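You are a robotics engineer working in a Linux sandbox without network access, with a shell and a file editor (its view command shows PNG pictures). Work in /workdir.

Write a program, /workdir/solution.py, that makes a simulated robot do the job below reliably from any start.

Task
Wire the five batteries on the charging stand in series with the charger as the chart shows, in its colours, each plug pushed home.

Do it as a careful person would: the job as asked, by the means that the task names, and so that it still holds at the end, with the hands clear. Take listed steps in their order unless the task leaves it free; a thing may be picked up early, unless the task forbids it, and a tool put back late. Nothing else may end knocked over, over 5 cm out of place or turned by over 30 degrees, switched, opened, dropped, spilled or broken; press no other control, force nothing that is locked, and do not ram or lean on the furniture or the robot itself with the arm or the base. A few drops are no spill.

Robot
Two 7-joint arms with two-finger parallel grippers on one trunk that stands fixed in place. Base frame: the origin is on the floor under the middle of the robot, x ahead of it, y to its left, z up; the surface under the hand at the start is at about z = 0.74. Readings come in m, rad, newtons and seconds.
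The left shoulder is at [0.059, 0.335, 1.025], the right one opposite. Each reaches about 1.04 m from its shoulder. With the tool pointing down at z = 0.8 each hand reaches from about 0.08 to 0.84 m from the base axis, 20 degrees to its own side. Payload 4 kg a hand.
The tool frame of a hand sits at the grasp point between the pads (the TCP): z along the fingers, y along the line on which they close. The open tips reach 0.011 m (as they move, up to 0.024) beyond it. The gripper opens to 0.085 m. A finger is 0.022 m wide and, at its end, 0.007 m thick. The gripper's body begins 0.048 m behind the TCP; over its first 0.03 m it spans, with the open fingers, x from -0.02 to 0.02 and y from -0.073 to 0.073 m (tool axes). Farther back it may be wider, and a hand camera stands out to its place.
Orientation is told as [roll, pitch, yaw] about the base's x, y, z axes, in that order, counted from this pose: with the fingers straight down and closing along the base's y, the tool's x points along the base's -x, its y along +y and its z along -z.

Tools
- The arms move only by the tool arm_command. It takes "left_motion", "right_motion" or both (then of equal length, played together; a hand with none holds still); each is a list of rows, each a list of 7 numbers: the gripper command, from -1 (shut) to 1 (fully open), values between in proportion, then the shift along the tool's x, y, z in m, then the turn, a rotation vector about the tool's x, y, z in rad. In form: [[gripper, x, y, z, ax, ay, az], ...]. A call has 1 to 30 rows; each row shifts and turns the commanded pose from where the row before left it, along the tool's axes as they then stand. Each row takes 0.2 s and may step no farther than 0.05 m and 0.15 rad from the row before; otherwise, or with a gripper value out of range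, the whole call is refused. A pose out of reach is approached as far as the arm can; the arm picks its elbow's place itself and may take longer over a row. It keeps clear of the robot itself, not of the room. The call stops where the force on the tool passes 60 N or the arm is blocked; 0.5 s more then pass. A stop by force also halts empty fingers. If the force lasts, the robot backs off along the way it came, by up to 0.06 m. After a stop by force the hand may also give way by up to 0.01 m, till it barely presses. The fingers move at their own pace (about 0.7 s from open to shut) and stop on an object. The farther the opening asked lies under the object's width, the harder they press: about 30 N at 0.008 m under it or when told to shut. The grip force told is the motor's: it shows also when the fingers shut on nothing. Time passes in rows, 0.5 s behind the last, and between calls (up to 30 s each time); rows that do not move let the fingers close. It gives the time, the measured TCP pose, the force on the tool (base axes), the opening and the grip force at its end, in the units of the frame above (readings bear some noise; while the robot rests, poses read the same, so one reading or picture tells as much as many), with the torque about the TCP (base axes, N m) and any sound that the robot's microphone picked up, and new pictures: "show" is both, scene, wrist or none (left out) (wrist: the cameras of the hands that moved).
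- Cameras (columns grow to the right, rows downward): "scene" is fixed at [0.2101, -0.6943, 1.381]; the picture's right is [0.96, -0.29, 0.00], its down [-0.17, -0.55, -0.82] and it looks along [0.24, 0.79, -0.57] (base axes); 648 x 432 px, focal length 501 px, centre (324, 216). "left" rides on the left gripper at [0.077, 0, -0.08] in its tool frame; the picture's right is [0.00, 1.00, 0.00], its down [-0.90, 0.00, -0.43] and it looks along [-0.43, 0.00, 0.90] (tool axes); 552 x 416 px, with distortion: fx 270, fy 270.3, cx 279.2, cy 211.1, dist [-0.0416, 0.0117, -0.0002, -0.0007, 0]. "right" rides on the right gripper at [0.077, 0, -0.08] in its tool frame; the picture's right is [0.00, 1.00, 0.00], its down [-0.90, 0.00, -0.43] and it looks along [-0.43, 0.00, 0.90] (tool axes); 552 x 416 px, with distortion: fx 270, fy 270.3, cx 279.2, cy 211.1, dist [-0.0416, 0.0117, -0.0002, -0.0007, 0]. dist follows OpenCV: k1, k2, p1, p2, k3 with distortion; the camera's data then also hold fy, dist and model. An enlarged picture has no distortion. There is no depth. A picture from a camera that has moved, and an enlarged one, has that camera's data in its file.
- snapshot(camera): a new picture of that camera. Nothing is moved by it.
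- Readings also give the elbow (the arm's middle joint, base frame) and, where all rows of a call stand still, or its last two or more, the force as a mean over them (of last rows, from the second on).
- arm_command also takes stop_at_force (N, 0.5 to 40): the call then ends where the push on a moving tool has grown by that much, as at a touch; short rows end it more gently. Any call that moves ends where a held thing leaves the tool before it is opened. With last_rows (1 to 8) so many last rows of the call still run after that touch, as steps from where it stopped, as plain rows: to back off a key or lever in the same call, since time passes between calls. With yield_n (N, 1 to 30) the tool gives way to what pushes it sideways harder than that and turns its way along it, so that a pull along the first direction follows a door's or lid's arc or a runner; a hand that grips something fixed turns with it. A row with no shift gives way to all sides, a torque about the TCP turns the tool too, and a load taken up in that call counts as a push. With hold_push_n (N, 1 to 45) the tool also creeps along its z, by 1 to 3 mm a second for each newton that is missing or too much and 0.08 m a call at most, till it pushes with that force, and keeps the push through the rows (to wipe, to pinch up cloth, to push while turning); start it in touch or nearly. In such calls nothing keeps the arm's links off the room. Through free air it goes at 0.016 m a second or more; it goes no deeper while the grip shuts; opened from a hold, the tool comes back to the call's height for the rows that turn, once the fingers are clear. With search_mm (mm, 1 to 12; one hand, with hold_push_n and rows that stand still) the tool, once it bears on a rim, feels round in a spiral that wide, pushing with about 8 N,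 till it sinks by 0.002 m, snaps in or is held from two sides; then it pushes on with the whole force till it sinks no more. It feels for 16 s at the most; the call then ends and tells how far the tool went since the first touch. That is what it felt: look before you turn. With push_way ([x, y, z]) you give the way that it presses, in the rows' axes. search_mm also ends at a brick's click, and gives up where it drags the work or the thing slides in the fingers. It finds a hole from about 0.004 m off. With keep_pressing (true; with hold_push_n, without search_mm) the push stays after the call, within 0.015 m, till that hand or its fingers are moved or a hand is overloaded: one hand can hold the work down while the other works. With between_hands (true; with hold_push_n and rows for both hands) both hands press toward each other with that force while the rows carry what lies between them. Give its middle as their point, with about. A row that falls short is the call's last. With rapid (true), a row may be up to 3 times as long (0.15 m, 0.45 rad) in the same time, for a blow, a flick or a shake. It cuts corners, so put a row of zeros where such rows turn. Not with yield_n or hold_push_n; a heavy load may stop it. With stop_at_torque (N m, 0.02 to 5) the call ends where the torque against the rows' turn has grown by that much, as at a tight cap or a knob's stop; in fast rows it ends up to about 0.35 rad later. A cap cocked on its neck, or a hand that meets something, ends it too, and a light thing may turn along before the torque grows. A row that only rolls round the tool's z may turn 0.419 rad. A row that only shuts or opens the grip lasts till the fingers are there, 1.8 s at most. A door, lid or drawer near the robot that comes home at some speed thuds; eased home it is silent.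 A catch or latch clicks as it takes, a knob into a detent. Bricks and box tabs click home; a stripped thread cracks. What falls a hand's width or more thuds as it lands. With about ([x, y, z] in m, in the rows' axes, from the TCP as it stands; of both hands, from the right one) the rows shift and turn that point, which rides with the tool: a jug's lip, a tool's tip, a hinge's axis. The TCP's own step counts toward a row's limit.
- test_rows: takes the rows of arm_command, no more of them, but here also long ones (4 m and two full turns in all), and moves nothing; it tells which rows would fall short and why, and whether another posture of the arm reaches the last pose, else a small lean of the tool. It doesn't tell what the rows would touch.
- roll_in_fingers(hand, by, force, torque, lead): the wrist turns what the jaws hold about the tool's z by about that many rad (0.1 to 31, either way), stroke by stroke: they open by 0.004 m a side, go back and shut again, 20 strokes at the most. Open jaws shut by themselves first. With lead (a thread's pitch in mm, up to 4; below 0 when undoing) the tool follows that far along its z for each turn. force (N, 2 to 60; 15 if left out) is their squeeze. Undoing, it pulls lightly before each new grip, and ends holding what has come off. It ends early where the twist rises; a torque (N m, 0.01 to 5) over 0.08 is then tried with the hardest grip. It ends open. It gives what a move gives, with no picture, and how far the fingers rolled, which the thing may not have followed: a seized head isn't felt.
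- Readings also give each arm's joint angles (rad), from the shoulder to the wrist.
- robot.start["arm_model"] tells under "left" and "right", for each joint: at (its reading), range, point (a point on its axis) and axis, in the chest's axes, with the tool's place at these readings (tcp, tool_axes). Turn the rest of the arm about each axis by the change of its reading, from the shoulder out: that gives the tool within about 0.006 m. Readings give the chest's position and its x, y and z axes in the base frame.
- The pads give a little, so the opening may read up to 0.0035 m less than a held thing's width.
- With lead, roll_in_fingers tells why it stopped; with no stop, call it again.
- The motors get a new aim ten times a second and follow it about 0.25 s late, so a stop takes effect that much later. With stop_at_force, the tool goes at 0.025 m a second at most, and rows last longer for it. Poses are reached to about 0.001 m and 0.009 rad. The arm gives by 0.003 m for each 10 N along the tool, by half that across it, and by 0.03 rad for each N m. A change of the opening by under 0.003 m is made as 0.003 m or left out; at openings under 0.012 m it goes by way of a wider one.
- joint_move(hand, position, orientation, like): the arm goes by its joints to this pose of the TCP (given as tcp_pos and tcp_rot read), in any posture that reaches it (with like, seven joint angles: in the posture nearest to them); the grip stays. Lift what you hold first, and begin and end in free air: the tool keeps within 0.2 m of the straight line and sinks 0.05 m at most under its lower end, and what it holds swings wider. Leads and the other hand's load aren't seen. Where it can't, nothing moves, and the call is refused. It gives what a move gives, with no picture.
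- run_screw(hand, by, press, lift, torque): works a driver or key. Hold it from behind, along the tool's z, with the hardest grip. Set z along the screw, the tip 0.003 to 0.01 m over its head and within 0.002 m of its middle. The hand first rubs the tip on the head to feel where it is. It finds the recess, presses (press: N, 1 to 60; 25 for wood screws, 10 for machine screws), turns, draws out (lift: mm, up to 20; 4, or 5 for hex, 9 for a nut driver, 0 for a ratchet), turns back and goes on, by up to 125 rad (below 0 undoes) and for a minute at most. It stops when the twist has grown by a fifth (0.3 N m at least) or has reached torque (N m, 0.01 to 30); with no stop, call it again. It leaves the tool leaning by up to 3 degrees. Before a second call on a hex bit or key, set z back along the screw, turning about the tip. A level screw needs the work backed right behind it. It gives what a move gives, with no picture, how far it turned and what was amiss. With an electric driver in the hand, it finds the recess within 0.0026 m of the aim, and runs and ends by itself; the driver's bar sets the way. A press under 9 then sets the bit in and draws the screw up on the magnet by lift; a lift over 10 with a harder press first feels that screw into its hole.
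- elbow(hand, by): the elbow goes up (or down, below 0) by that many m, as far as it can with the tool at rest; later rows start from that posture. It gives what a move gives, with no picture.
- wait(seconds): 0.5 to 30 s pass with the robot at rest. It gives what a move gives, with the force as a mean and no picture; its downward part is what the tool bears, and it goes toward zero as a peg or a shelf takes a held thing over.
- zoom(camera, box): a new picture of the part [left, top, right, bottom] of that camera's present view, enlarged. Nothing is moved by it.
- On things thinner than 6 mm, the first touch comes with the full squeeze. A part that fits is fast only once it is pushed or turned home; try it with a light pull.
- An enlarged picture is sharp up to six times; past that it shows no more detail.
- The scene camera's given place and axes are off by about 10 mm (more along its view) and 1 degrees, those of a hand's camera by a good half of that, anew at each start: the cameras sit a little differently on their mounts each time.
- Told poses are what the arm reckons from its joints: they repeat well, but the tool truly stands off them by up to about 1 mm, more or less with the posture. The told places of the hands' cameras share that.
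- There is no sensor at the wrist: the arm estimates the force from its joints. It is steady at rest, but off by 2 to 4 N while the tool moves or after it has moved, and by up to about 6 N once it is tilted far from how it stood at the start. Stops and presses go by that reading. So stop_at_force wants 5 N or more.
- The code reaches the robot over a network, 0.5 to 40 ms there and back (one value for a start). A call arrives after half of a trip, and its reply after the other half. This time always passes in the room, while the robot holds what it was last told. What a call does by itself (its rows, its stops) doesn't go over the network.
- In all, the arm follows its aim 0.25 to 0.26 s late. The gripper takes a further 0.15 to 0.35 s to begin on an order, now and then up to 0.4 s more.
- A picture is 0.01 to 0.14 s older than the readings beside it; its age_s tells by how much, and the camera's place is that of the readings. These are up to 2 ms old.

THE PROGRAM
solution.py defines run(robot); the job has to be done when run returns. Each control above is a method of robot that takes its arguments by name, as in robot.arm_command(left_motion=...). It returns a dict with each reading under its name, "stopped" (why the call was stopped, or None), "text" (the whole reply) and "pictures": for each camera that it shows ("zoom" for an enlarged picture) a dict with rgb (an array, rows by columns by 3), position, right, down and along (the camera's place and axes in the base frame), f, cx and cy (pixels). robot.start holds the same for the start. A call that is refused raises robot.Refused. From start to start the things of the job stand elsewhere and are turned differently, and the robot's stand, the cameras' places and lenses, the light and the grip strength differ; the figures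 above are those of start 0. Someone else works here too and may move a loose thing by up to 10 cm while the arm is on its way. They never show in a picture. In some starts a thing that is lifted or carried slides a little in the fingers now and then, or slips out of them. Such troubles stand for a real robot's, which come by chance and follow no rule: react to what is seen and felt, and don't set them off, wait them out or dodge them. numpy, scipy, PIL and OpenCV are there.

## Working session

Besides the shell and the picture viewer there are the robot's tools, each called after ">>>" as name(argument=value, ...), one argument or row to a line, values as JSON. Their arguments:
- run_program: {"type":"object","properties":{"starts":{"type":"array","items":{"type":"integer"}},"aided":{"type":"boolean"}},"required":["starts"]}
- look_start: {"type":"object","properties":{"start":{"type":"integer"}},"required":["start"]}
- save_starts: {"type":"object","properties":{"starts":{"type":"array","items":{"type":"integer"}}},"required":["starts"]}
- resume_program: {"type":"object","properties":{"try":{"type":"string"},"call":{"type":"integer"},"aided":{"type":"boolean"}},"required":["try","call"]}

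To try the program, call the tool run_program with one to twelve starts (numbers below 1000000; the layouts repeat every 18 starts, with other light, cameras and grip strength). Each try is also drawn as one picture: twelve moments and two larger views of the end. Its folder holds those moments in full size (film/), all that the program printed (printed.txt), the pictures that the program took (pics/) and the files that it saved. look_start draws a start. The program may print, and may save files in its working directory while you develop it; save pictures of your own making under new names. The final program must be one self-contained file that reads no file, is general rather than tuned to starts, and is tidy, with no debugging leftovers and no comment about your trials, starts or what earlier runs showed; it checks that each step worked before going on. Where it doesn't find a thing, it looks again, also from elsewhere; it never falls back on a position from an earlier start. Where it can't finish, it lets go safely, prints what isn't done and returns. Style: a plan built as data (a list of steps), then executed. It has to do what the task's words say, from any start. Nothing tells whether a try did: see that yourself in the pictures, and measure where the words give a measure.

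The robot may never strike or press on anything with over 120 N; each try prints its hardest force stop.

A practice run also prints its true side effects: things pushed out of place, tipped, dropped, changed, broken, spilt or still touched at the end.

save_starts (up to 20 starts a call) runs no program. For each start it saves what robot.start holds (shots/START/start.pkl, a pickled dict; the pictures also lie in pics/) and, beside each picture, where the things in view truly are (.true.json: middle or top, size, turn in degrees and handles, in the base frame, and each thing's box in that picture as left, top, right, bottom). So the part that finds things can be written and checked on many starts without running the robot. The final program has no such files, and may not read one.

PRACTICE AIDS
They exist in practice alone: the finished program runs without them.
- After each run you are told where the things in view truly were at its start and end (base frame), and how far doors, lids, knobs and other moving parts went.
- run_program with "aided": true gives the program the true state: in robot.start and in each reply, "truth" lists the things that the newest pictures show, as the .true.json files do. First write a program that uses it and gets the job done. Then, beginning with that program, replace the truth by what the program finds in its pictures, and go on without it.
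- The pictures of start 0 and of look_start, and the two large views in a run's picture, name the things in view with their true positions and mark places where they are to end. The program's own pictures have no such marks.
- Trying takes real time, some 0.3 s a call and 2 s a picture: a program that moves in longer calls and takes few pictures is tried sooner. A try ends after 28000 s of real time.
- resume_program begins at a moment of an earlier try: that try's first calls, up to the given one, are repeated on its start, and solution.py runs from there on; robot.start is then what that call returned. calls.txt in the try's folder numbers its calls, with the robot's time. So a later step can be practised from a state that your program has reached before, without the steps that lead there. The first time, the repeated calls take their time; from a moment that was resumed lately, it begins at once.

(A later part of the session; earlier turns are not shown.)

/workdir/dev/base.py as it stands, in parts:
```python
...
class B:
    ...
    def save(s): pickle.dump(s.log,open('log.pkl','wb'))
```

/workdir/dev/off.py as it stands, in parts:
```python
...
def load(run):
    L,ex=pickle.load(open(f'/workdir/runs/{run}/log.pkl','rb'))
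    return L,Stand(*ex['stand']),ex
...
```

View /workdir/runs/022_start5044/film.png

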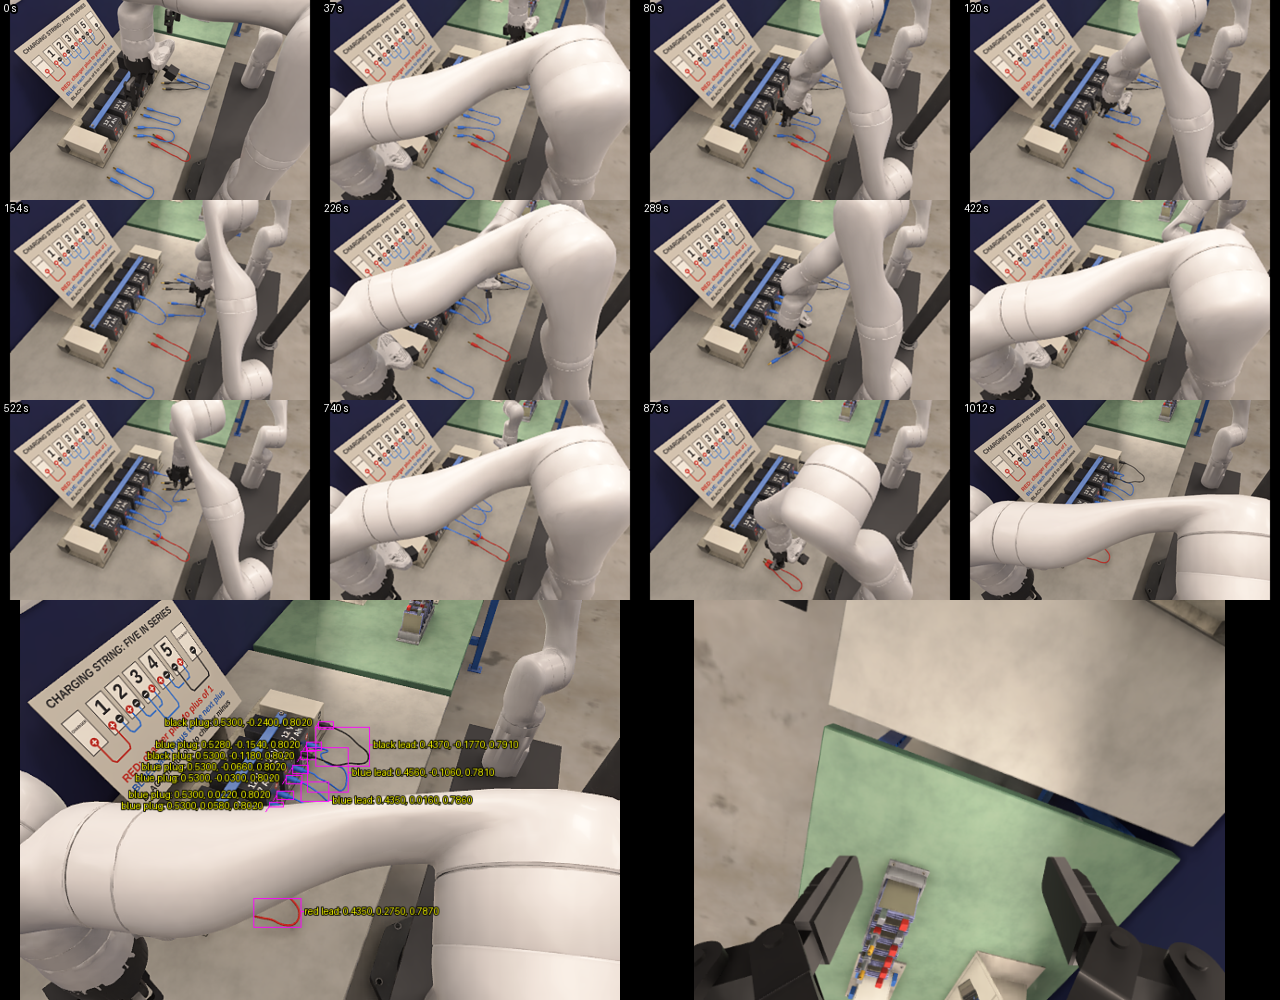

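```bash
cd /workdir; grep -n "def socket_gap" -A45 src/*.py | cut -d- -f3- | head -80; tail -60 runs/022_start5044/calls.txt | cut -c1-200
```

```text
src/40_leads.py:466:def socket_gap(view, stand, colour, socket):
    """How much of a plug's pin shows before the socket, seen from above: 0 if it is home, None if there is no plug."""
    out, across = np.arange(-0.004, 0.054, 0.0005), np.arange(-0.004, 0.0041, 0.001)
    points = stand.socket(socket) - out[:, None, None] * stand.inward + across[:, None] * stand.left
    own, brass, other, known = np.moveaxis(view.sample(view.maps[colour], points), -1, 0)
    bare = 0.0005 * float(brass.max(1)[out < PIN_LENGTH].sum())
    gap = bare if bare > 0.001 else 0.0
    body = (out > gap + 0.004) & (out < gap + BARREL_LENGTH + 0.006)
    return gap if (own + 0.5 * other)[body].sum(0).max() >= 0.5 * known[body].sum(0).max() else None


495 937.9 s arm_command
496 940.6 s arm_command
497 941.7 s arm_command
498 943.6 s arm_command
499 944.3 s arm_command
500 945.0 s arm_command
501 945.7 s arm_command
502 946.4 s arm_command
503 947.5 s arm_command
504 948.6 s arm_command
505 954.8 s arm_command
506 954.8 s snapshot
507 956.8 s arm_command
508 956.8 s snapshot
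509 958.4 s arm_command
510 958.4 s snapshot
511 960.4 s arm_command
512 960.4 s snapshot
513 962.1 s arm_command
514 962.1 s snapshot
515 964.1 s arm_command
516 964.1 s snapshot
517 965.9 s arm_command
518 965.9 s snapshot
519 967.9 s arm_command
520 967.9 s snapshot
521 969.6 s arm_command
522 969.6 s snapshot
523 971.6 s arm_command
524 971.6 s snapshot
525 973.4 s arm_command
526 973.4 s snapshot
527 975.3 s arm_command
528 975.3 s snapshot
529 977.1 s arm_command
530 977.1 s snapshot
531 979.1 s arm_command
532 979.1 s snapshot
533 984.2 s arm_command
534 988.6 s arm_command
535 988.6 s snapshot
536 990.6 s arm_command
537 990.6 s snapshot
538 992.8 s arm_command
539 992.8 s snapshot
540 994.7 s arm_command
541 994.7 s snapshot
542 996.9 s arm_command
543 996.9 s snapshot
544 998.9 s arm_command
545 998.9 s snapshot
546 1001.0 s arm_command
547 1001.0 s snapshot
548 1003.0 s arm_command
549 1003.0 s snapshot
550 1005.4 s arm_command
551 1005.4 s snapshot
552 1007.4 s arm_command
553 1007.4 s snapshot
554 1012.4 s arm_command
```

```bash
cd /workdir; cat > dev/o15.py <<'EOF'
import sys, glob, json, numpy as np
from PIL import Image
run=sys.argv[1]; ns=sys.argv[2:]
ims=[]
for n in ns:
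    f=glob.glob(f'runs/{run}/pics/{int(n):03d}_*.png')[0]
    im=Image.open(f).convert('RGB')
    w,h=im.size
    im=im.crop((w//2-170,h//2-130,w//2+170,h//2+130)).resize((680,520),Image.LANCZOS)
    ims.append(im)
cols=2
M=Image.new('RGB',(680*cols,520*((len(ims)+cols-1)//cols)))
for i,im in enumerate(ims): M.paste(im,(680*(i%cols),520*(i//cols)))
M.save('pics/m.png')
EOF
python3 dev/o15.py 022_start5044 594 596 598 600
```

```text
(no output)
```

View /workdir/pics/m.png

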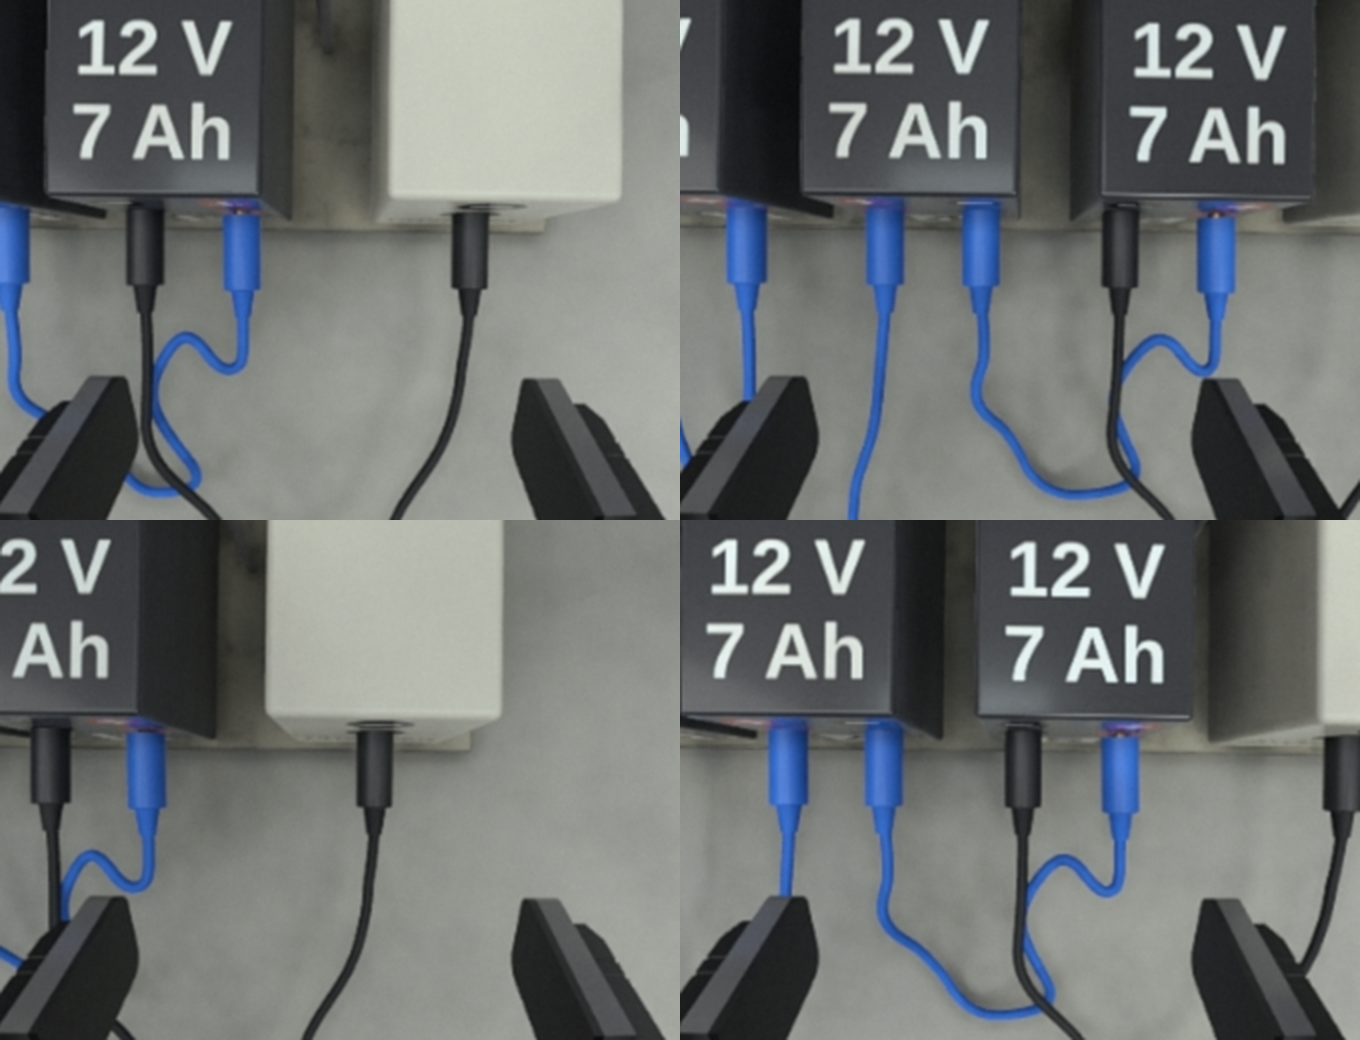

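```bash
cd /workdir; cat dev/o14.py; cat src/20_rig.py; ls runs/022_start5044/pics | grep png | tr '\n' ' '
```

```text
exec(open('/workdir/dev/off.py').read())
import glob,collections
COL={0:'red',1:'red',9:'black',11:'black'}
def feats(view,stand,colour,socket):
    out, across = np.arange(-0.004, 0.054, 0.0005), np.arange(-0.004, 0.0041, 0.001)
    points = stand.socket(socket) - out[:, None, None] * stand.inward + across[:, None] * stand.left
    own, brass, other, known = np.moveaxis(view.sample(view.maps[colour], points), -1, 0)
    bare = 0.0005 * float(brass.max(1)[out < PIN_LENGTH].sum())
    gap = bare if bare > 0.001 else 0.0
    body = (out > gap + 0.004) & (out < gap + BARREL_LENGTH + 0.006)
    b2 = (out > gap + 0.004) & (out < gap + BARREL_LENGTH - 0.003)
    v=own+0.5*other
    return bare, v[body].sum(0).max()/max(known[body].sum(0).max(),1), v[b2].sum()/max(known[b2].sum(),1), known[b2].mean()
res=collections.defaultdict(list)
for d in sorted(glob.glob('/workdir/runs/01[678]_start*')):
    run=d.split('/')[-1]; L,stand,ex=load(run)
    for (ns,c,k) in ex['gaps'][-12:]:
        v=read_colours(View(*L[ns[0]]['args']),stand); y=stand.local(v.position)[1]
        for j in range(12):
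            o=abs(SOCKET_Y[j]-y)
            if o<0.1: res[(COL.get(j,'blue'),round(o/0.018)*18)].append(feats(v,stand,COL.get(j,'blue'),j))
for k in sorted(res):
    a=np.array(res[k]); print(k,len(a),'bare max %.4f  n>1mm %d'%(a[:,0].max(),(a[:,0]>0.001).sum()),'line min %.2f'%a[:,1].min(),'mean',np.percentile(a[:,2],[0,2,10,50]).round(2),'known',a[:,3].min().round(2))
L,stand,ex=load('020_start1')
for n in (48,49,50): v=read_colours(View(*L[n]['args']),stand); print(n,np.round(feats(v,stand,'blue',8),3))
# ---------------------------------------------------------------- the arms

def outward_yaw(hand, axes):
    """How far the tool is turned to the arm's own side, within the one turn that the wrist can make."""
    return (SIDE[hand] * np.arctan2(-axes[1, 0], -axes[0, 0]) + 1.5) % (2 * np.pi) - 1.5


def strain(hand, pose):
    """How far a pose is beyond the easy reach of an arm with its elbow up: 0 within it, 1 at its limit."""
    at, axes = pose
    mirror = np.array([1.0, SIDE[hand], 1.0])
    wrist = (at - HAND_LENGTH * axes[:, 2]) * mirror - SHOULDER
    reach = np.linalg.norm(wrist)
    stretch = max(0.0, (reach - 0.66) / 0.055, (0.31 - reach) / 0.042)
    if stretch > 1:
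        return stretch
    along = (reach ** 2 + UPPER_ARM ** 2 - FOREARM ** 2) / (2 * reach)
    outward, swivels = unit(np.cross(UP, wrist)), np.linspace(0.0, 1.0, 21)
    around = np.outer(np.cos(swivels), np.cross(wrist / reach, outward)) + np.outer(np.sin(swivels), outward)
    elbows = along * wrist / reach + np.sqrt(UPPER_ARM ** 2 - along ** 2) * around
    x, y, z = ((wrist - elbows) * mirror @ axes).T / FOREARM
    rough = outward_yaw(hand, axes) - np.arctan2(wrist[1], wrist[0])
    twist = rough + wrap(-np.arctan2(SIDE[hand] * y, -x) - rough)
    free = (abs(twist - np.pi) < np.pi - 0.2) & (z > -0.36)
    swivel = swivels[free].min(initial=1.2)
    upright = 0.07 - elbows[0, :2] @ unit(wrist[:2])
    return max(stretch, (swivel - 0.25) / 0.6, upright / 0.06)


class Rig:
    """Moves the arms by absolute poses (position, axes) and keeps what was last read and heard."""

    def __init__(self, robot):
        self.robot = robot
        self.reading = robot.start
        self.aim = {hand: self.pose(hand) for hand in HANDS}
        self.width = {hand: FULL_OPENING for hand in HANDS}
        self.mount_error = {hand: np.zeros(6) for hand in HANDS}
        self.heard = ""
        self.popped = False

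    def pose(self, hand):
        axes = Rotation.from_euler("xyz", self.reading[hand + "_tcp_rot"]).as_matrix() @ TOOL_DOWN
        return np.array(self.reading[hand + "_tcp_pos"]), axes

    def opening(self, hand):
        return self.reading[hand + "_opening"]

    def force(self, hand):
        return np.array(self.reading[hand + "_ft_force"])

    def rows(self, hand, poses, step=0.048, swing=0.145):
        """Rows that lead on straight lines from the present aim through the poses."""
        grip = float(np.clip(2 * self.width[hand] / FULL_OPENING - 1, -1, 1))
        rows, (here, axes), ahead = [], self.aim[hand], list(poses)
        while ahead:
            yaw = outward_yaw(hand, ahead[0][1]) - outward_yaw(hand, axes)
            if abs(yaw) > 2.0:
                ahead.insert(0, (here + (ahead[0][0] - here) / 3, turn(UP * SIDE[hand] * yaw / 3) @ axes))
            there, new_axes = ahead.pop(0)
            spin = Rotation.from_matrix(axes.T @ new_axes).as_rotvec()
            count = int(np.ceil(max(np.linalg.norm(there - here) / step, np.linalg.norm(spin) / swing, 1)))
            for k in range(count):
                shift = (axes @ turn(spin * k / count)).T @ (there - here) / count
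                rows.append([grip, *shift.tolist(), *(spin / count).tolist()])
            here, axes = there, new_axes
        return rows

    def move(self, hand, *poses, width=None, step=0.048, still=0, pressing=False, **options):
        """Go through the poses, then rest for `still` rows. Tells whether the call ran to its end."""
        if width is not None:
            self.width[hand] = width
        poses = poses or (self.aim[hand],)
        rows = self.rows(hand, poses, step)
        rows += [[rows[0][0], 0, 0, 0, 0, 0, 0]] * still
        self.heard = ""
        for first in range(0, len(rows), 30):
            self.reading = self.robot.arm_command(**{hand + "_motion": rows[first:first + 30]}, **options)
            self.heard += " ".join(re.findall(r"heard: .*", self.reading["text"]))
            self.popped |= "pop" in self.heard
            if self.reading["stopped"]:
                self.aim[hand] = self.pose(hand)
                return False
        self.aim[hand] = poses[-1]
        if not pressing:
            self.correct_aim(hand)
        return True

    def correct_aim(self, hand):
        """Keep the reckoned aim near the measured pose; a pose that fell short replaces it."""
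        (aim, aim_axes), (at, axes) = self.aim[hand], self.pose(hand)
        share = 0.3 if self.is_at(hand, self.aim[hand], 0.0025, 0.02) else 1.0
        spin = Rotation.from_matrix(aim_axes.T @ axes).as_rotvec()
        self.aim[hand] = aim + share * (at - aim), aim_axes @ turn(share * spin)

    def is_at(self, hand, pose, distance=0.003, angle=0.03):
        at, axes = self.pose(hand)
        return np.linalg.norm(at - pose[0]) < distance and angle_between(axes, pose[1]) < angle

    def feel(self, hand, pose, force, step=0.005):
        """Go slowly to a pose and tell whether it got there. A first stop at this force may be the reading's noise."""
        for _ in range(2):
            if self.move(hand, pose, step=step, stop_at_force=force) or self.is_at(hand, pose, 0.004):
                return True
        return False

    def view(self, hand):
        picture = self.robot.snapshot(camera=hand)["pictures"][hand]
        return View(picture, hand, self.mount_error[hand], self.pose(hand), self.opening(hand))

    def park(self, hand):
        """Raise the hand and put it out of the other one's way."""
        at, axes = self.aim[hand]
        rest = np.array([0.44, SIDE[hand] * 0.54, 1.06]), tool_axes(0.0, SIDE[hand] * 1.2)
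        if not self.is_at(hand, rest, 0.03, 0.3):
            self.move(hand, (np.r_[at[:2], max(at[2], TABLE_Z + 0.21)], axes), rest, width=FULL_OPENING)
        if self.contorted(hand) or not self.is_at(hand, rest, 0.03, 0.3):
            try:
                self.reading = self.robot.joint_move(hand=hand, position=rest[0].tolist(), like=EASY_POSTURE,
                                                     orientation=[0.0, 0.0, SIDE[hand] * 1.2])
            except self.robot.Refused:
                print(f"The {hand} arm cannot be unwound from here.")
            self.aim[hand] = self.pose(hand)

    def contorted(self, hand):
        """Whether the shoulder or the wrist has flipped over, the hand is wound up, or the elbow has sunk."""
        angles = self.reading[hand + "_joint angles"]
        wound = angles[6] + outward_yaw(hand, self.pose(hand)[1]) < -1.0
        return angles[1] < 0 or abs(angles[4]) > 2.2 or wound or self.reading[hand + "_elbow"][2] < SHOULDER[2] + 0.1


# ---------------------------------------------------------------- pictures

class View:
    """A hand camera's picture without distortion, with the place it was taken from."""

    def __init__(self, picture, hand, mount_error, tool, opening):
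        self.hand, self.tool, self.opening = hand, tool, opening
        self.f = picture["f"]
        self.lens = np.array([[self.f, 0, picture["cx"] - 0.5],
                              [0, picture.get("fy", self.f), picture["cy"] - 0.5], [0, 0, 1]])
        self.rgb = np.ascontiguousarray(picture["rgb"])
        if picture.get("dist") is not None:
            self.rgb = cv2.undistort(self.rgb, self.lens, np.array(picture["dist"], float))
        self.told = np.array(picture["position"]), np.array([picture[k] for k in ("right", "down", "along")]).T
        self.place(mount_error)

    def place(self, mount_error):
        position, axes = self.told
        self.position, self.axes = position + axes @ mount_error[:3], axes @ turn(mount_error[3:])
        self.matrix = self.axes @ self.lens.T

    def project(self, points):
        q = (points - self.position) @ self.matrix
        return q[..., :2] / np.maximum(q[..., 2:], 1e-3)

    def rays(self, pixels):
        pixels = np.asarray(pixels, float)
        return unit(np.concatenate([pixels, np.ones_like(pixels[..., :1])], -1) @ np.linalg.inv(self.matrix))

    def on_level(self, pixels, z):
        rays = self.rays(pixels)
        return self.position + rays * ((z - self.position[2]) / np.minimum(rays[..., 2:], -1e-3))

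    def shows(self, point, border=0):
        u, v = self.project(point)
        return border < u < self.rgb.shape[1] - border and border < v < self.rgb.shape[0] - border

    def sample(self, image, points):
        """The image's values where the points (at least a 2-D array of them) appear; 0 outside."""
        pixels = self.project(points).astype(np.float32)
        flat = pixels.reshape(-1, pixels.shape[-2], 2)
        parts = [cv2.remap(image, flat[k:k + 30000], None, cv2.INTER_LINEAR) for k in range(0, len(flat), 30000)]
        return np.concatenate(parts).reshape(pixels.shape[:-1] + image.shape[2:])


000_left.png 000_right.png 000_scene.png 004_left.png 006_left.png 008_left.png 011_left.png 013_left.png 015_left.png 019_right.png 022_right.png 024_right.png 026_right.png 029_right.png 031_right.png 034_right.png 036_right.png 040_left.png 042_left.png 044_left.png 047_left.png 049_left.png 051_left.png 054_left.png 074_left.png 076_left.png 078_left.png 081_left.png 102_left.png 105_left.png 107_left.png 120_left.png 122_left.png 124_left.png 127_left.png 146_left.png 148_left.png 150_left.png 154_right.png 173_left.png 175_left.png 177_left.png 180_left.png 197_left.png 199_left.png 201_left.png 204_left.png 224_right.png 226_right.png 228_right.png 232_left.png 250_right.png 252_right.png 254_right.png 271_right.png 273_right.png 275_right.png 279_right.png 293_right.png 295_right.png 297_right.png 300_right.png 314_right.png 316_right.png 318_right.png 331_right.png 333_right.png 335_right.png 346_right.png 348_right.png 350_right.png 353_right.png 365_right.png 367_right.png 369_right.png 382_right.png 384_right.png 386_right.png 388_right.png 405_right.png 407_right.png 409_right.png 411_right.png 430_right.png 432_right.png 434_right.png 446_right.png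 448_right.png 450_right.png 458_right.png 460_right.png 462_right.png 464_right.png 482_left.png 484_left.png 486_left.png 497_left.png 499_left.png 501_left.png 512_left.png 514_left.png 516_left.png 518_left.png 534_left.png 536_left.png 538_left.png 540_left.png 556_left.png 558_left.png 560_left.png 562_left.png 564_left.png 566_left.png 568_left.png 570_left.png 573_left.png 575_left.png 577_left.png 579_left.png 581_left.png 583_left.png 586_right.png 588_right.png 590_right.png 592_right.png 594_right.png 596_right.png 598_right.png 600_right.png 602_right.png 604_right.png 
```

```bash
cd /workdir; cat src/10_head.py; sed -n 1,140p src/40_leads.py
```

```text
"""Wire five batteries in series with the charger, in the colours of the chart.

The hand cameras are calibrated on the signs of the stand, which also give the polarity of
every socket. The leads are found in several views from above, a plan of steps is built from
them, and each step is carried out and checked.
"""
import itertools
import re
from dataclasses import dataclass, field, replace

import cv2
import numpy as np
from scipy import ndimage
from scipy.optimize import least_squares
from scipy.spatial.transform import Rotation

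HANDS = ("left", "right")
SIDE = {"left": 1.0, "right": -1.0}
COLOURS = ("red", "blue", "black")
UP = np.array([0.0, 0.0, 1.0])
TOOL_DOWN = np.diag([-1.0, 1.0, -1.0])

# The robot (m, rad, N). The right arm is the left one's mirror image.
SHOULDER = np.array([0.059, 0.335, 1.025])
UPPER_ARM, FOREARM, HAND_LENGTH = 0.421, 0.314, 0.310
EASY_POSTURE = [-0.6, 0.4, 0.0, 1.4, 0.0, 1.4, 2.4]
CAMERA_AT = np.array([0.077, 0.0, -0.08])
CAMERA_ALONG = np.array([-0.43, 0.0, 0.90])
ARM_STIFFNESS = 2000.0
FULL_OPENING = 0.085
TIP_REACH = 0.0243
FINGER_HALF_WIDTH = 0.011

# The stand (m). Sockets are listed from left to right, from the middle of the row.
TABLE_Z = 0.74
SOCKET_HEIGHT = 0.0618
STAND_HEIGHT = 0.106
SOCKET_Y = np.array([0.2805] + [0.088 * (2 - k) + s for k in range(5) for s in (0.018, -0.018)] + [-0.2805])
SIGN_RISE = np.array([0.029] + [0.0274] * 10 + [0.029])

# A lead (m).
BARREL_LENGTH, BARREL_RADIUS = 0.028, 0.007
PIN_LENGTH, PIN_RADIUS = 0.018, 0.0029
BOOT_LENGTH = 0.010
CABLE_LENGTH, CABLE_RADIUS = 0.30, 0.0022


class Trouble(Exception):
    """A step did not work out."""


def unit(v):
    return v / np.maximum(np.linalg.norm(v, axis=-1, keepdims=True), 1e-9)


def ramp(x, low, high):
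    return np.clip((x - low) / (high - low), 0.0, 1.0)


def wrap(angle):
    return (angle + np.pi) % (2 * np.pi) - np.pi


def turn(rotvec):
    return Rotation.from_rotvec(rotvec).as_matrix()


def angle_between(a, b):
    return Rotation.from_matrix(a.T @ b).magnitude()


def heading(yaw, pitch=0.0):
    """The unit vector with this yaw that rises by this pitch."""
    yaw, pitch = np.broadcast_arrays(yaw, pitch)
    return np.stack([np.cos(yaw) * np.cos(pitch), np.sin(yaw) * np.cos(pitch), np.sin(pitch)], -1)


def tool_axes(tilt, yaw, reverse=False):
    """Axes of a tool whose fingers point down and, by tilt, toward the heading yaw.

    The camera is behind the fingers or, in reverse, ahead of them.
    """
    return Rotation.from_euler("xyz", [0.0, -tilt, yaw]).as_matrix() @ TOOL_DOWN @ turn([0.0, 0.0, np.pi * reverse])


def looking_at(target, distance, axes):
    """The tool pose with these axes whose camera has the target in the middle of its picture."""
    return target - axes @ (distance * CAMERA_ALONG + CAMERA_AT), axes


# ---------------------------------------------------------------- plugs and cables

def box_corners(xs, ys, zs):
    return np.array(list(itertools.product(xs, ys, zs)), float)


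def silhouette(view, solids):
    """The mask of the convex solids, each given by its corners."""
    mask = np.zeros(view.rgb.shape[:2], np.uint8)
    for corners in solids:
        pairs = np.array(list(itertools.combinations(corners, 2)))
        share = np.linspace(0, 1, 21)[:, None, None]
        points = (pairs[:, 0] * share + pairs[:, 1] * (1 - share)).reshape(-1, 3)
        points = points[(points - view.position) @ view.axes[:, 2] > 0.012]
        if len(points) > 2:
            cv2.fillConvexPoly(mask, cv2.convexHull(view.project(points).astype(np.int32)), 1)
    return mask > 0


def finger_solids(opening, pad=0.0):
    """The fingers and their links as convex solids in the tool's frame."""
    solids, wide = [], FINGER_HALF_WIDTH + pad
    tip = TIP_REACH - 0.012 * (opening / FULL_OPENING) ** 3
    for side in (1, -1):
        inner, outer = side * (opening / 2 - pad), side * (opening / 2 + 0.0075 + pad)
        solids.append(box_corners([-wide, wide], [inner, outer], [tip - 0.04, tip + pad]))
        solids.append(np.vstack([
            box_corners([-wide - 0.003, wide + 0.003], [inner, outer + side * 0.004], [tip - 0.04, tip - 0.022]),
            box_corners([-wide, wide], [outer + side * 0.02], [tip - 0.05]),
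            box_corners([-wide, wide], [side * (0.062 + 0.14 * opening)], [-0.07]),
            box_corners([-0.021, 0.021], [side * 0.004, side * 0.04], [-0.045, -0.07])]))
    return solids


def stand_solid(stand):
    return np.array([stand.at(*c) for c in box_corners([-0.014, 0.18], [-0.34, 0.34], [0.0, STAND_HEIGHT])])


def read_colours(view, stand):
    """Give the view its maps: how much each pixel is of a lead's colour or brass, and where that can be told.

    The table's own colour counts as white.
    """
    rgb = cv2.GaussianBlur(view.rgb.astype(np.float32), (0, 0), 0.6)
    at, axes = view.tool
    fingers = silhouette(view, [at + solid @ axes.T for solid in finger_solids(view.opening, 0.001)])
    behind = silhouette(view, [stand_solid(stand)])
    grid = np.stack(np.meshgrid(np.arange(0, rgb.shape[1], 4), np.arange(0, rgb.shape[0], 4)), -1)
    inward, left, _ = np.moveaxis(stand.local(view.on_level(grid, stand.table)), -1, 0)
    bare = (inward > -0.27) & (inward < -0.02) & (abs(left) < 0.5) & ~(fingers | behind)[::4, ::4]
    red, green, blue = np.moveaxis(rgb / np.median(rgb[::4, ::4][bare], axis=0), -1, 0)
    light, grey = np.maximum.reduce([red, green, blue]), np.minimum.reduce([red, green, blue])
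    size = int(0.06 * view.f / (view.position[2] - stand.table)) | 1
    surround = cv2.morphologyEx(grey, cv2.MORPH_CLOSE, np.ones((size, size), np.uint8))
    redness = (red - green) / (red + green + 0.1)
    maps = {"red": ramp(redness, 0.14, 0.40),
            "blue": ramp((blue - red) / (blue + red + 0.1), 0.10, 0.42) * ramp(blue, 0.25, 0.45),
            "brass": ramp((green - blue) / (green + blue + 0.1), 0.07, 0.30) * (1 - ramp(redness, 0.25, 0.40))}
    coloured = np.maximum.reduce(list(maps.values()))
    dark = ramp(1 - light / np.maximum(surround, 0.05), 0.28, 0.54)
    gloss = cv2.getStructuringElement(cv2.MORPH_ELLIPSE, (size // 11 | 1,) * 2)
    maps["black"] = cv2.morphologyEx(dark * (1 - coloured), cv2.MORPH_CLOSE, gloss) * (1 - coloured)
    anything = np.maximum(coloured, maps["black"])
    view.maps = {}
    for colour in COLOURS:
        known = ~fingers if colour != "black" else ~fingers & ~behind & (surround > 0.4)
        other = np.clip(anything - maps[colour] - maps["brass"], 0, 1) * ~behind
        layers = [maps[colour] * known, maps["brass"] * ~fingers, other * known, known]
        view.maps[colour] = np.dstack(layers).astype(np.float32)
    return view


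def sample_maps(views, colour, points):
    """For each view and point: how much it is of this colour, brass or another lead, and whether that is known."""
    return np.moveaxis(np.array([view.sample(view.maps[colour], points) for view in views]), -1, 0)


@dataclass(eq=False)
class Plug:
    """A plug by the middle of its barrel's front and the way its pin points."""
    colour: str
    front: np.ndarray
    way: np.ndarray
    score: float = 1.0
    socket: int = None

    @property
    def middle(self):
        return self.front - self.way * BARREL_LENGTH / 2

    @property
    def tail(self):
        return self.front - self.way * (BARREL_LENGTH + BOOT_LENGTH)

    @property
    def yaw(self):
        return float(np.arctan2(self.way[1], self.way[0]))

    @property
    def pitch(self):
        return float(np.arcsin(self.way[2]))


@dataclass(eq=False)
class Lead:
    colour: str
    plugs: tuple
    path: np.ndarray = field(repr=False)
    margin: float = 0.0

    @property
    def anchored(self):
        return any(plug.socket is not None for plug in self.plugs)

    def other(self, plug):
        return self.plugs[plug is self.plugs[0]]

    def path_from(self, plug):
        return self.path if plug is self.plugs[0] else self.path[::-1]


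def plug_probes(margin):
    """Points just inside and outside a plug's outline: along, across, the lean of its round ends, then
    what should be seen there (colour, brass) and the weight of each."""
    probes, radius, length = [], BARREL_RADIUS, BARREL_LENGTH
    for along, side in itertools.product(np.linspace(-0.024, -0.004, 5), (1, -1)):
        probes += [(along, side * (radius - margin), 0, 1, 0, 1, 0), (along, side * (radius + margin), 0, 0, 0, 0.6, 0)]
    probes += [(along, 0, 0, 1, 0, 1, 0) for along in (-0.007, -0.014, -0.021, -0.032, -0.037)]
    for side in (1, -1):
        probes += [(-margin, side * 0.004, 0.0057, 1, 0, 1, 0), (margin, side * 0.0052, 0.0047, 0, 0, 1, 0),
                   (-length + margin + 0.001, side * 0.0052, -0.004, 1, 0, 0.6, 0),
                   (-length - 0.001 - 1.5 * margin, side * (0.0046 + margin), -0.003, 0, 0, 0.6, 0),
                   (-0.036, side * (0.0033 + margin), 0, 0, 0, 0.6, 0)]
        probes += [(along, side * (PIN_RADIUS + margin), 0, 0, 0, 0.3, 0.5) for along in (0.011, 0.014)]
        probes += [(along, side * max(PIN_RADIUS - margin, 0), 0, 0, 1, 0, 0.8) for along in (0.011, 0.014)]
    probes += [(margin + 0.0005, 0, radius, 0, 1, 0, 1), (PIN_LENGTH - margin - 0.0005, 0, 0.001, 0, 1, 0, 1.5),
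               (PIN_LENGTH + margin, 0, 0.001, 0, 0, 0, 1.5)]
    return np.array(probes)
```

```bash
cd /workdir; cat > dev/o16.py <<'EOF'
import sys, glob, json, numpy as np
from PIL import Image, ImageDraw
run=sys.argv[1]; P=np.array([float(x) for x in sys.argv[2].split(',')]); half=float(sys.argv[3]); ns=sys.argv[4:]
ims=[]
for n in ns:
    f=[g for g in glob.glob(f'runs/{run}/pics/{int(n):03d}_*.png')][0]
    j=json.load(open(f[:-4]+'.json'))
    im=Image.open(f).convert('RGB')
    d=P-np.array(j['position']); z=d@np.array(j['along'])
    u=j['cx']+j['f']*(d@np.array(j['right']))/z; v=j['cy']+j['f']*(d@np.array(j['down']))/z
    h=half*j['f']/z
    im=im.crop((int(u-h),int(v-h),int(u+h),int(v+h))).resize((340,340),Image.LANCZOS)
    ImageDraw.Draw(im).text((4,4),n,fill=(255,255,0))
    ims.append(im)
cols=4
M=Image.new('RGB',(340*cols,340*((len(ims)+cols-1)//cols)))
for i,im in enumerate(ims): M.paste(im,(340*(i%cols),340*(i//cols)))
M.save('pics/m.png')
EOF
python3 dev/o16.py 022_start5044 0.46,-0.13,0.78 0.12 224 250 271 293 314 331 346 365 382 405 430 446
```

```text
(no output)
```

View /workdir/pics/m.png

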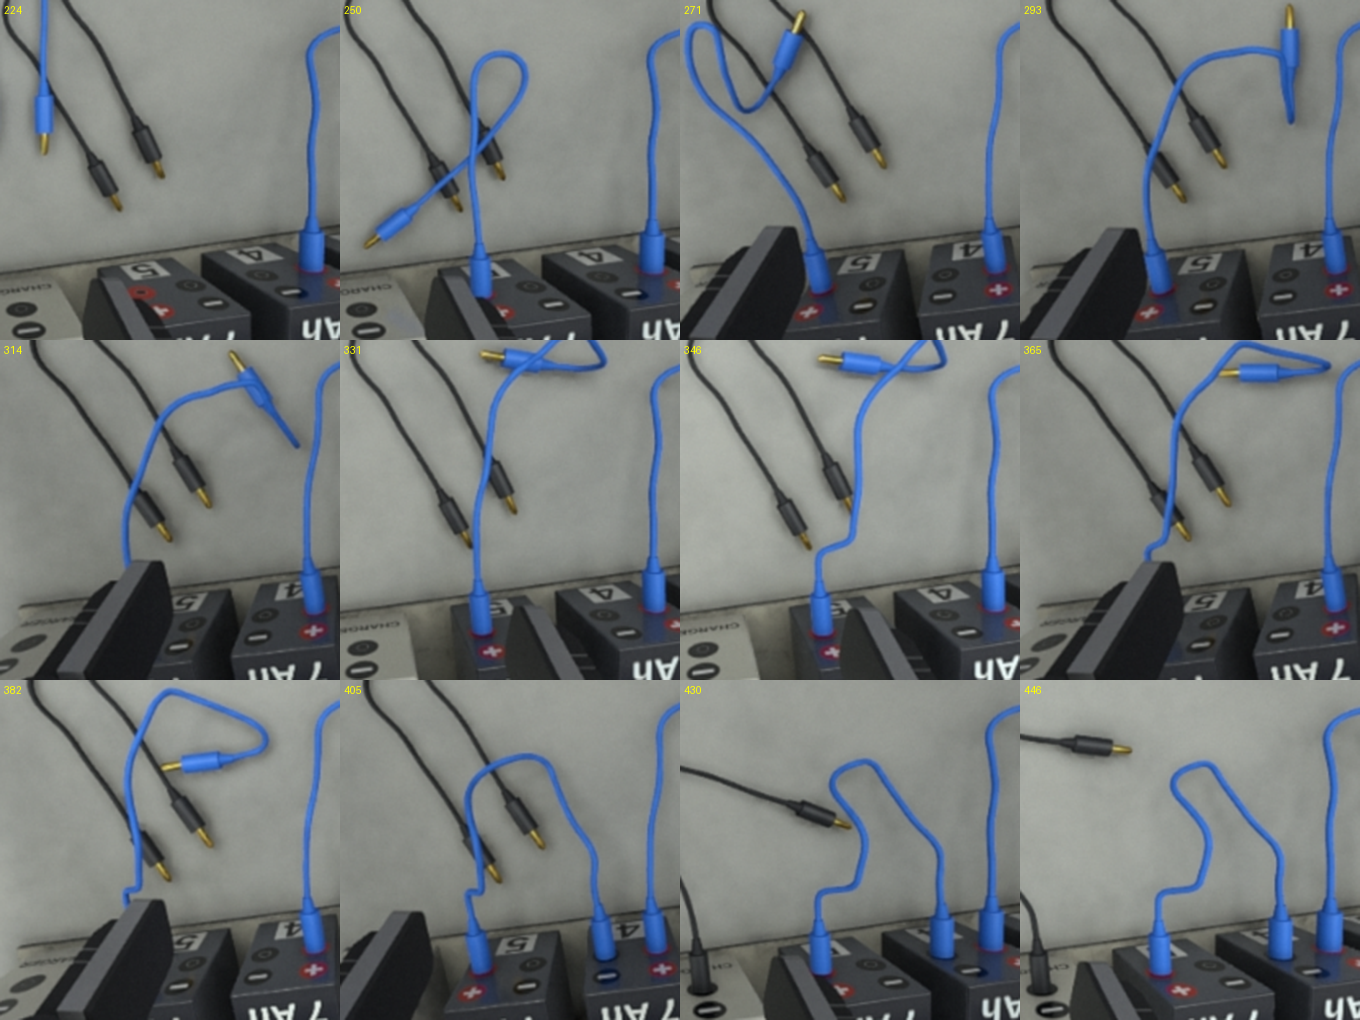

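```bash
cd /workdir; cat src/50_grasp.py
```

```text
# ---------------------------------------------------------------- grasps

GRASP_TILT = 0.30       # of the fingers against a plug's normal, so that the hand stays clear of the stand
GRASP_BACK = 0.017      # from the barrel's front to where it is held
GRASP_DEPTH = 0.0212    # from the TCP along the fingers to the plug's axis
CARRY_HEIGHT = 0.095    # of a plug over the table, clear of the loops
COVER_COST = 4.0        # of lifting a plug from under another lead's loop
SNAG_COST = 8.0         # of catching a plugged-in cable with the fingers


@dataclass
class Grasp:
    """A way to take a plug. `draw` is the shift along the table before it is lifted; `direct` tells whether it
    can go into a socket without being laid down first."""
    hand: str
    tilt: float
    reverse: bool
    back: float
    width: float = 0.024
    shift: float = 0.0
    draw: np.ndarray = None
    direct: bool = False
    cost: float = 0.0

    def pose(self, stand, plug):
        axes = tool_axes(self.tilt, plug.yaw, self.reverse)
        at = plug.front - self.back * plug.way - GRASP_DEPTH * axes[:, 2] + self.shift * axes[:, 1]
        return at + UP * max(stand.table + 0.0007 - lowest_tip((at, axes)), 0.0), axes


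def lowest_tip(pose):
    at, axes = pose
    return at[2] + TIP_REACH * axes[2, 2] - FINGER_HALF_WIDTH * abs(axes[2, 0])


def in_tool(pose, plug):
    """The plug in the frame of a tool at this pose."""
    return Plug(plug.colour, (plug.front - pose[0]) @ pose[1], plug.way @ pose[1], plug.score)


def in_room(pose, held):
    return Plug(held.colour, pose[0] + pose[1] @ held.front, pose[1] @ held.way, held.score)


def hold_tilt(held):
    """The tool's tilt at which a held plug lies level."""
    return float(np.arctan2(held.way[2], abs(held.way[0])))


def pose_for(held, front, yaw, tilt=None):
    """The tool pose that puts a held plug's front at a point, level and with this heading."""
    axes = tool_axes(hold_tilt(held) if tilt is None else tilt, 0.0, held.way[0] > 0)
    way = axes @ held.way
    axes = turn([0.0, 0.0, yaw - np.arctan2(way[1], way[0])]) @ axes
    return front - axes @ held.front, axes


def collides(scene, pose, width):
    """Whether the fingers, the gripper's body or its camera would touch the table, the stand or a seated plug."""
    solids = finger_solids(width, 0.001) + [box_corners([-0.045, 0.0, 0.075], [-0.045, 0.0, 0.045], [-0.085]),
                                            CAMERA_AT + box_corners(*[[-0.022, 0.022]] * 3)]
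    share = np.linspace(0.0, 0.5, 4)[:, None, None, None]
    points = np.vstack([(solid[:, None] * share + solid[None] * (1 - share)).reshape(-1, 3) for solid in solids])
    inward, left, height = scene.stand.local(pose[0] + points @ pose[1].T).T
    face, foot = (inward > -0.001) & (height < STAND_HEIGHT + 0.004), (inward > -0.016) & (height < 0.007)
    hits = (height < -0.002) | (abs(left) < 0.338) & (face | foot)
    among_plugs = (inward > -0.036) & (height < SOCKET_HEIGHT + BARREL_RADIUS)
    for k in [plug.socket for plug in scene.plugs if plug.socket is not None]:
        hits |= among_plugs & (abs(left - SOCKET_Y[k]) < BARREL_RADIUS + 0.001)
    return bool(hits.any())


def crowding(stand, balls, pose, width):
    """How much is in the way of fingers that come down to this pose and shut."""
    x, y, z = ((balls[:, :3] - pose[0]) @ pose[1]).T
    radius, hardness = balls[:, 3] + 0.001, balls[:, 4]
    low = 0.25 + 0.75 * ramp(balls[:, 2] - stand.table, 0.03, 0.012)
    along = np.minimum(FINGER_HALF_WIDTH + radius - abs(x), TIP_REACH + radius - z)
    under = np.minimum(along, 0.0037 + radius - abs(abs(y) - width / 2 - 0.0037))
    pinched = np.minimum(along, np.minimum(width / 2 - abs(y), z - 0.008))
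    trapped = np.minimum(along, width / 2 - abs(y))
    brushed = np.minimum(0.02 + radius - abs(x), np.minimum(0.008 - z, 0.03 - z - abs(y)))
    harm = hardness * low * np.maximum(ramp(under, 0, 0.003), ramp(pinched, 0, 0.002))
    return float((harm + 0.15 * ramp(trapped, 0, 0.003) + 0.03 * ramp(brushed, 0, 0.01)).sum()) / 4


def snags(stand, cables, pose, width, shift=np.zeros(3)):
    """Whether fingers that come down to this pose and then make this shift would catch one of the raised cables."""
    raised = cables[cables[:, 2] > stand.table + 0.015]
    x, y, z = ((raised - pose[0] - np.linspace(0.0, 1.0, 11)[:, None, None] * shift) @ pose[1]).T
    return bool(((abs(x) < FINGER_HALF_WIDTH + 0.003) & (abs(y) < width / 2 + 0.007) & (z < TIP_REACH)).any())


def ways_out(scene, plug):
    """The shifts along the table that bring a plug out from under the loops, the shortest first."""
    lead = scene.lead_of(plug)
    yaws = plug.yaw + np.pi + np.array([0.0, 0.6, -0.6, 1.2, -1.2])
    shifts = np.vstack([length * heading(yaws) for length in (0.025, 0.04, 0.06, 0.08)])
    body = plug.front + np.linspace(PIN_LENGTH, -0.055, 9)[:, None] * plug.way
    clear = scene.room_map(lead)(body + shifts[:, None])[0].min(1) > 0.014
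    slack = np.linalg.norm(plug.tail + shifts - lead.other(plug).tail, axis=1) < 0.8 * CABLE_LENGTH
    return shifts[clear & slack]


def carry_strain(stand, hand, start, end):
    """The greatest strain on the way from one pose to another, at the height at which plugs are carried."""
    swing = SIDE[hand] * (outward_yaw(hand, end[1]) - outward_yaw(hand, start[1]))
    height = stand.table + CARRY_HEIGHT + GRASP_DEPTH
    shift = (end[0] - start[0])[:2]
    return max(strain(hand, (np.r_[start[0][:2] + share * shift, height], turn(UP * swing * share) @ start[1]))
               for share in (0.0, 0.25, 0.5, 0.75))


def rank_grasps(scene, plug, socket):
    """The ways to take a plug that is meant for this socket, the best first."""
    stand, lead, balls, covered = scene.stand, scene.lead_of(plug), scene.obstacles(plug), scene.covered_to(plug)
    balls = balls[np.linalg.norm(balls[:, :2] - plug.middle[:2], axis=1) < 0.09]
    loops = scene.loops(lead)
    cables = np.vstack([loops, lead.path_from(plug)[8:]])
    cover = 0.0 if covered is None else COVER_COST * (1 - 0.75 * ramp(covered, 0.06, 0.11))
    draws = ways_out(scene, plug) if covered is not None and covered < 0.02 else []
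    leans = [(plug.pitch + lean, True) for lean in (GRASP_TILT, 0.2, 0.42)]
    leans += [(tilt, False) for tilt in (0.05, -0.15, -0.35)]
    gapes = [(0.024, 0), (0.019, 0), (0.021, 0.0015), (0.021, -0.0015), (0.026, 0.004), (0.026, -0.004)]
    grasps = []
    for (tilt, fits), back, reverse in itertools.product(leans, (GRASP_BACK, 0.021, 0.013, 0.008), (False, True)):
        options = [Grasp("", tilt, reverse, back, width, shift) for width, shift in gapes]
        for option in options:
            pose = option.pose(stand, plug)
            option.cost = (crowding(stand, balls, pose, option.width) + 0.1 * (option.width < 0.02)
                           + 25 * abs(option.shift) + SNAG_COST * snags(stand, cables, pose, option.width))
        grasp = min(options, key=lambda option: option.cost)
        at, axes = pose = grasp.pose(stand, plug)
        if not -0.6 < tilt < 0.62 or collides(scene, pose, grasp.width):
            continue
        grasp.draw = next((draw for draw in draws if not snags(stand, loops, pose, 0.02, draw)
                           and not collides(scene, (at + draw, axes), 0.02)), None)
        lifted, lifting = (at, cover) if grasp.draw is None else (at + grasp.draw, 0.2 + 5 * np.linalg.norm(grasp.draw))
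        seated = pose_for(in_tool(pose, plug), stand.socket(socket), stand.yaw)
        for hand in HANDS:
            take = max(strain(hand, (place, axes)) for place in (at, lifted, lifted + 0.09 * UP))
            if take < 1:
                give = max(strain(hand, seated), carry_strain(stand, hand, (lifted, axes), seated))
                direct = fits and back > 0.015 and give < 1
                cost = (grasp.cost + lifting + take + (give + abs(tilt - plug.pitch - GRASP_TILT) if direct else 3.0)
                        + 0.35 * reverse + 30 * abs(back - GRASP_BACK) - 0.3 * SIDE[hand] * SOCKET_Y[socket])
                grasps.append(replace(grasp, hand=hand, direct=direct, cost=cost))
    return sorted(grasps, key=lambda grasp: grasp.cost)


def trailing_cost(scene, plug, socket, side):
    """How awkwardly the lead's other plug, which trails on this side, will lie once this one is in the socket."""
    stand, lead = scene.stand, scene.lead_of(plug)
    reach = np.clip(0.04 + 0.65 * side * (stand.local(lead.other(plug).middle)[1] - SOCKET_Y[socket]), 0.0, 0.165)
    body = np.array([stand.at(-0.04 - reach / 2, SOCKET_Y[socket] + side * (reach - back), 0) for back in (0, 0.03)])
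    return float(2 * ramp(scene.room_map(lead)(body)[0], 0.02, 0.0).mean() + 1.2 * ramp(reach, 0.11, 0.05))


def spot_cost(stand, room, middles, ways, socket, anchor):
    """How awkward a plug is to take for this socket when it lies at these places.

    If its lead's other plug is in the socket `anchor`, the cable hangs over the table in front of that one.
    """
    loops, clutter = room(middles[:, None] + np.linspace(-0.03, 0.03, 7)[:, None] * ways[:, None]).min(-1)
    inward, left, _ = stand.local(middles).T
    overhung = 0.0 if anchor is None else ramp(abs(left - SOCKET_Y[anchor]), 0.065, 0.03) * ramp(inward, -0.21, -0.17)
    return (COVER_COST * ramp(loops, 0.02, 0.0) + ramp(loops, 0.055, 0.02) + 1.5 * ramp(clutter, 0.025, 0.005)
            + 2 * overhung + 0.35 * np.arccos(np.clip(ways @ stand.inward, -1, 1)) + 2 * abs(left - SOCKET_Y[socket])
            + 5 * ramp(inward, -0.19, -0.28) + 5 * ramp(abs(left), 0.39, 0.46) + 3 * ramp(middles[:, 0], 0.38, 0.28))


def resting_place(scene, plug, held, hand, start, socket):
    """The tool pose that lays a held plug down in the clear, near its socket and pointing at the stand if it can."""
    stand, lead = scene.stand, scene.lead_of(plug)
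    tilt = float(np.clip(hold_tilt(held), -0.35, 0.55))
    grid = box_corners(np.arange(-0.22, -0.07, 0.02), SOCKET_Y[socket] + np.arange(-0.3, 0.31, 0.02),
                       (0, 0.6, -0.6, 1.3, -1.3))
    middles = np.array([stand.at(inward, left, BARREL_RADIUS + 0.001) for inward, left, _ in grid])
    ways = heading(stand.yaw + grid[:, 2])
    costs = spot_cost(stand, scene.room_map(lead), middles, ways, socket, lead.other(plug).socket)
    if lead.anchored:
        costs += 10 * ramp(np.linalg.norm(middles - 0.024 * ways - lead.other(plug).tail, axis=1), 0.19, 0.25)
    for k in np.argsort(costs):
        at, axes = pose_for(held, middles[k] + ways[k] * BARREL_LENGTH / 2, stand.yaw + grid[k, 2], tilt)
        laid = in_room((at, axes), held)
        lowest = min(lowest_tip((at, axes)), min((laid.front + PIN_LENGTH * laid.way)[2], laid.tail[2]) - PIN_RADIUS)
        pose = at + UP * max(stand.table + 0.001 - lowest, 0.0), axes
        within_reach = strain(hand, pose) < 0.7 and carry_strain(stand, hand, start, pose) < 0.9
        if within_reach and not collides(scene, pose, 0.03):
            return pose
    return None


@dataclass
class Tug:
    """A way to draw a plug into the clear by its cable: the pose in which that is pinched, and the pull."""
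    hand: str
    pose: tuple
    pull: np.ndarray
    cost: float
    width: float = 0.018


def trail(pinch, middle, length, pulls):
    """Where a plug's middle trails, seen from above, after each of these pulls on a limp cable."""
    middles = np.tile(middle, (len(pulls), 1))
    for share in np.linspace(0.0, 1.0, 13):
        arms = (middles - pinch - share * pulls) * [1, 1, 0]
        middles = middles - unit(arms) * np.maximum(np.linalg.norm(arms, axis=1, keepdims=True) - length, 0)
    return middles


def rank_tugs(scene, plug, socket):
    """The ways to draw a plug to a better place by its cable, the best first.

    A plug ends up somewhere between where a limp cable and where a stiff one would take it.
    """
    stand, lead, covered, around = scene.stand, scene.lead_of(plug), scene.covered_to(plug), scene.obstacles(None)
    path, room, anchor = lead.path_from(plug), scene.room_map(lead), lead.other(plug).socket
    pulls = np.vstack([length * heading(np.arange(16) * np.pi / 8) for length in (0.04, 0.07, 0.10, 0.13, 0.17)])
    shares, loops, tugs = np.linspace(0.0, 1.0, 13)[:, None, None], scene.loops(lead), []
    for k in range(3, len(path) - 12 if lead.anchored else len(path) // 2, 2):
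        pinch, behind, ahead = path[k], k * CABLE_STRIDE, (len(path) - k) * CABLE_STRIDE
        ends = pinch + pulls
        limp = trail(pinch, plug.middle, (np.linalg.norm(pinch - plug.middle) + behind + 0.024) / 2, pulls)
        costs = (3 * behind + 2 * np.linalg.norm(pulls, axis=1) + 10 * ramp(stand.local(ends)[:, 0], -0.30, -0.36)
                 + 3 * ramp(room(pinch + shares * pulls)[0], 0.02, 0.005).mean(0)
                 + COVER_COST * (covered is not None and behind < covered + 0.012))
        for stiffness in (0.2, 0.8):
            middles = limp + stiffness * (plug.middle + pulls - limp)
            costs += (spot_cost(stand, room, middles, unit((middles - ends) * [1, 1, 0]), socket, anchor)
                      + COVER_COST * ramp(room(ends + shares * (middles - ends))[0].min(0), 0.012, 0.0)) / 2
        if lead.anchored:
            costs += 20 * ramp(np.linalg.norm(ends - lead.other(plug).tail, axis=1) / ahead, 0.8, 0.95)
        balls = around[np.linalg.norm(around[:, None, :3] - path[None, max(k - 5, 0):k + 6], axis=2).min(1) > 0.003]
        rest = path[abs(np.arange(len(path)) - k) > 8]
        spot = Plug(plug.colour, pinch - 0.006 * UP, unit(path[k - 2] - path[k + 2]))
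        for hand, tilt, reverse in itertools.product(HANDS, (0.0, 0.3, -0.3), (False, True)):
            at, axes = pose = Grasp(hand, tilt, reverse, 0.0).pose(stand, spot)
            first = max(strain(hand, pose), strain(hand, (at + 0.09 * UP, axes)))
            if first > 0.9 or collides(scene, pose, Tug.width):
                continue
            first += (2 * crowding(stand, balls, pose, Tug.width) + SNAG_COST / 2 * snags(stand, rest, pose, Tug.width)
                      + abs(tilt) * (3 if pinch[2] < stand.table + 0.01 else 0.5) + 2 * abs(spot.way[2])
                      + 0.1 * reverse)
            for j in np.argsort(costs)[:6]:
                last = strain(hand, (at + pulls[j], axes))
                if last < 0.9 and not collides(scene, (at + pulls[j], axes), Tug.width):
                    cost = costs[j] + first + last + SNAG_COST * snags(stand, loops, pose, Tug.width, pulls[j])
                    tugs.append(Tug(hand, pose, pulls[j], float(cost)))
    return sorted(tugs, key=lambda tug: tug.cost)
```

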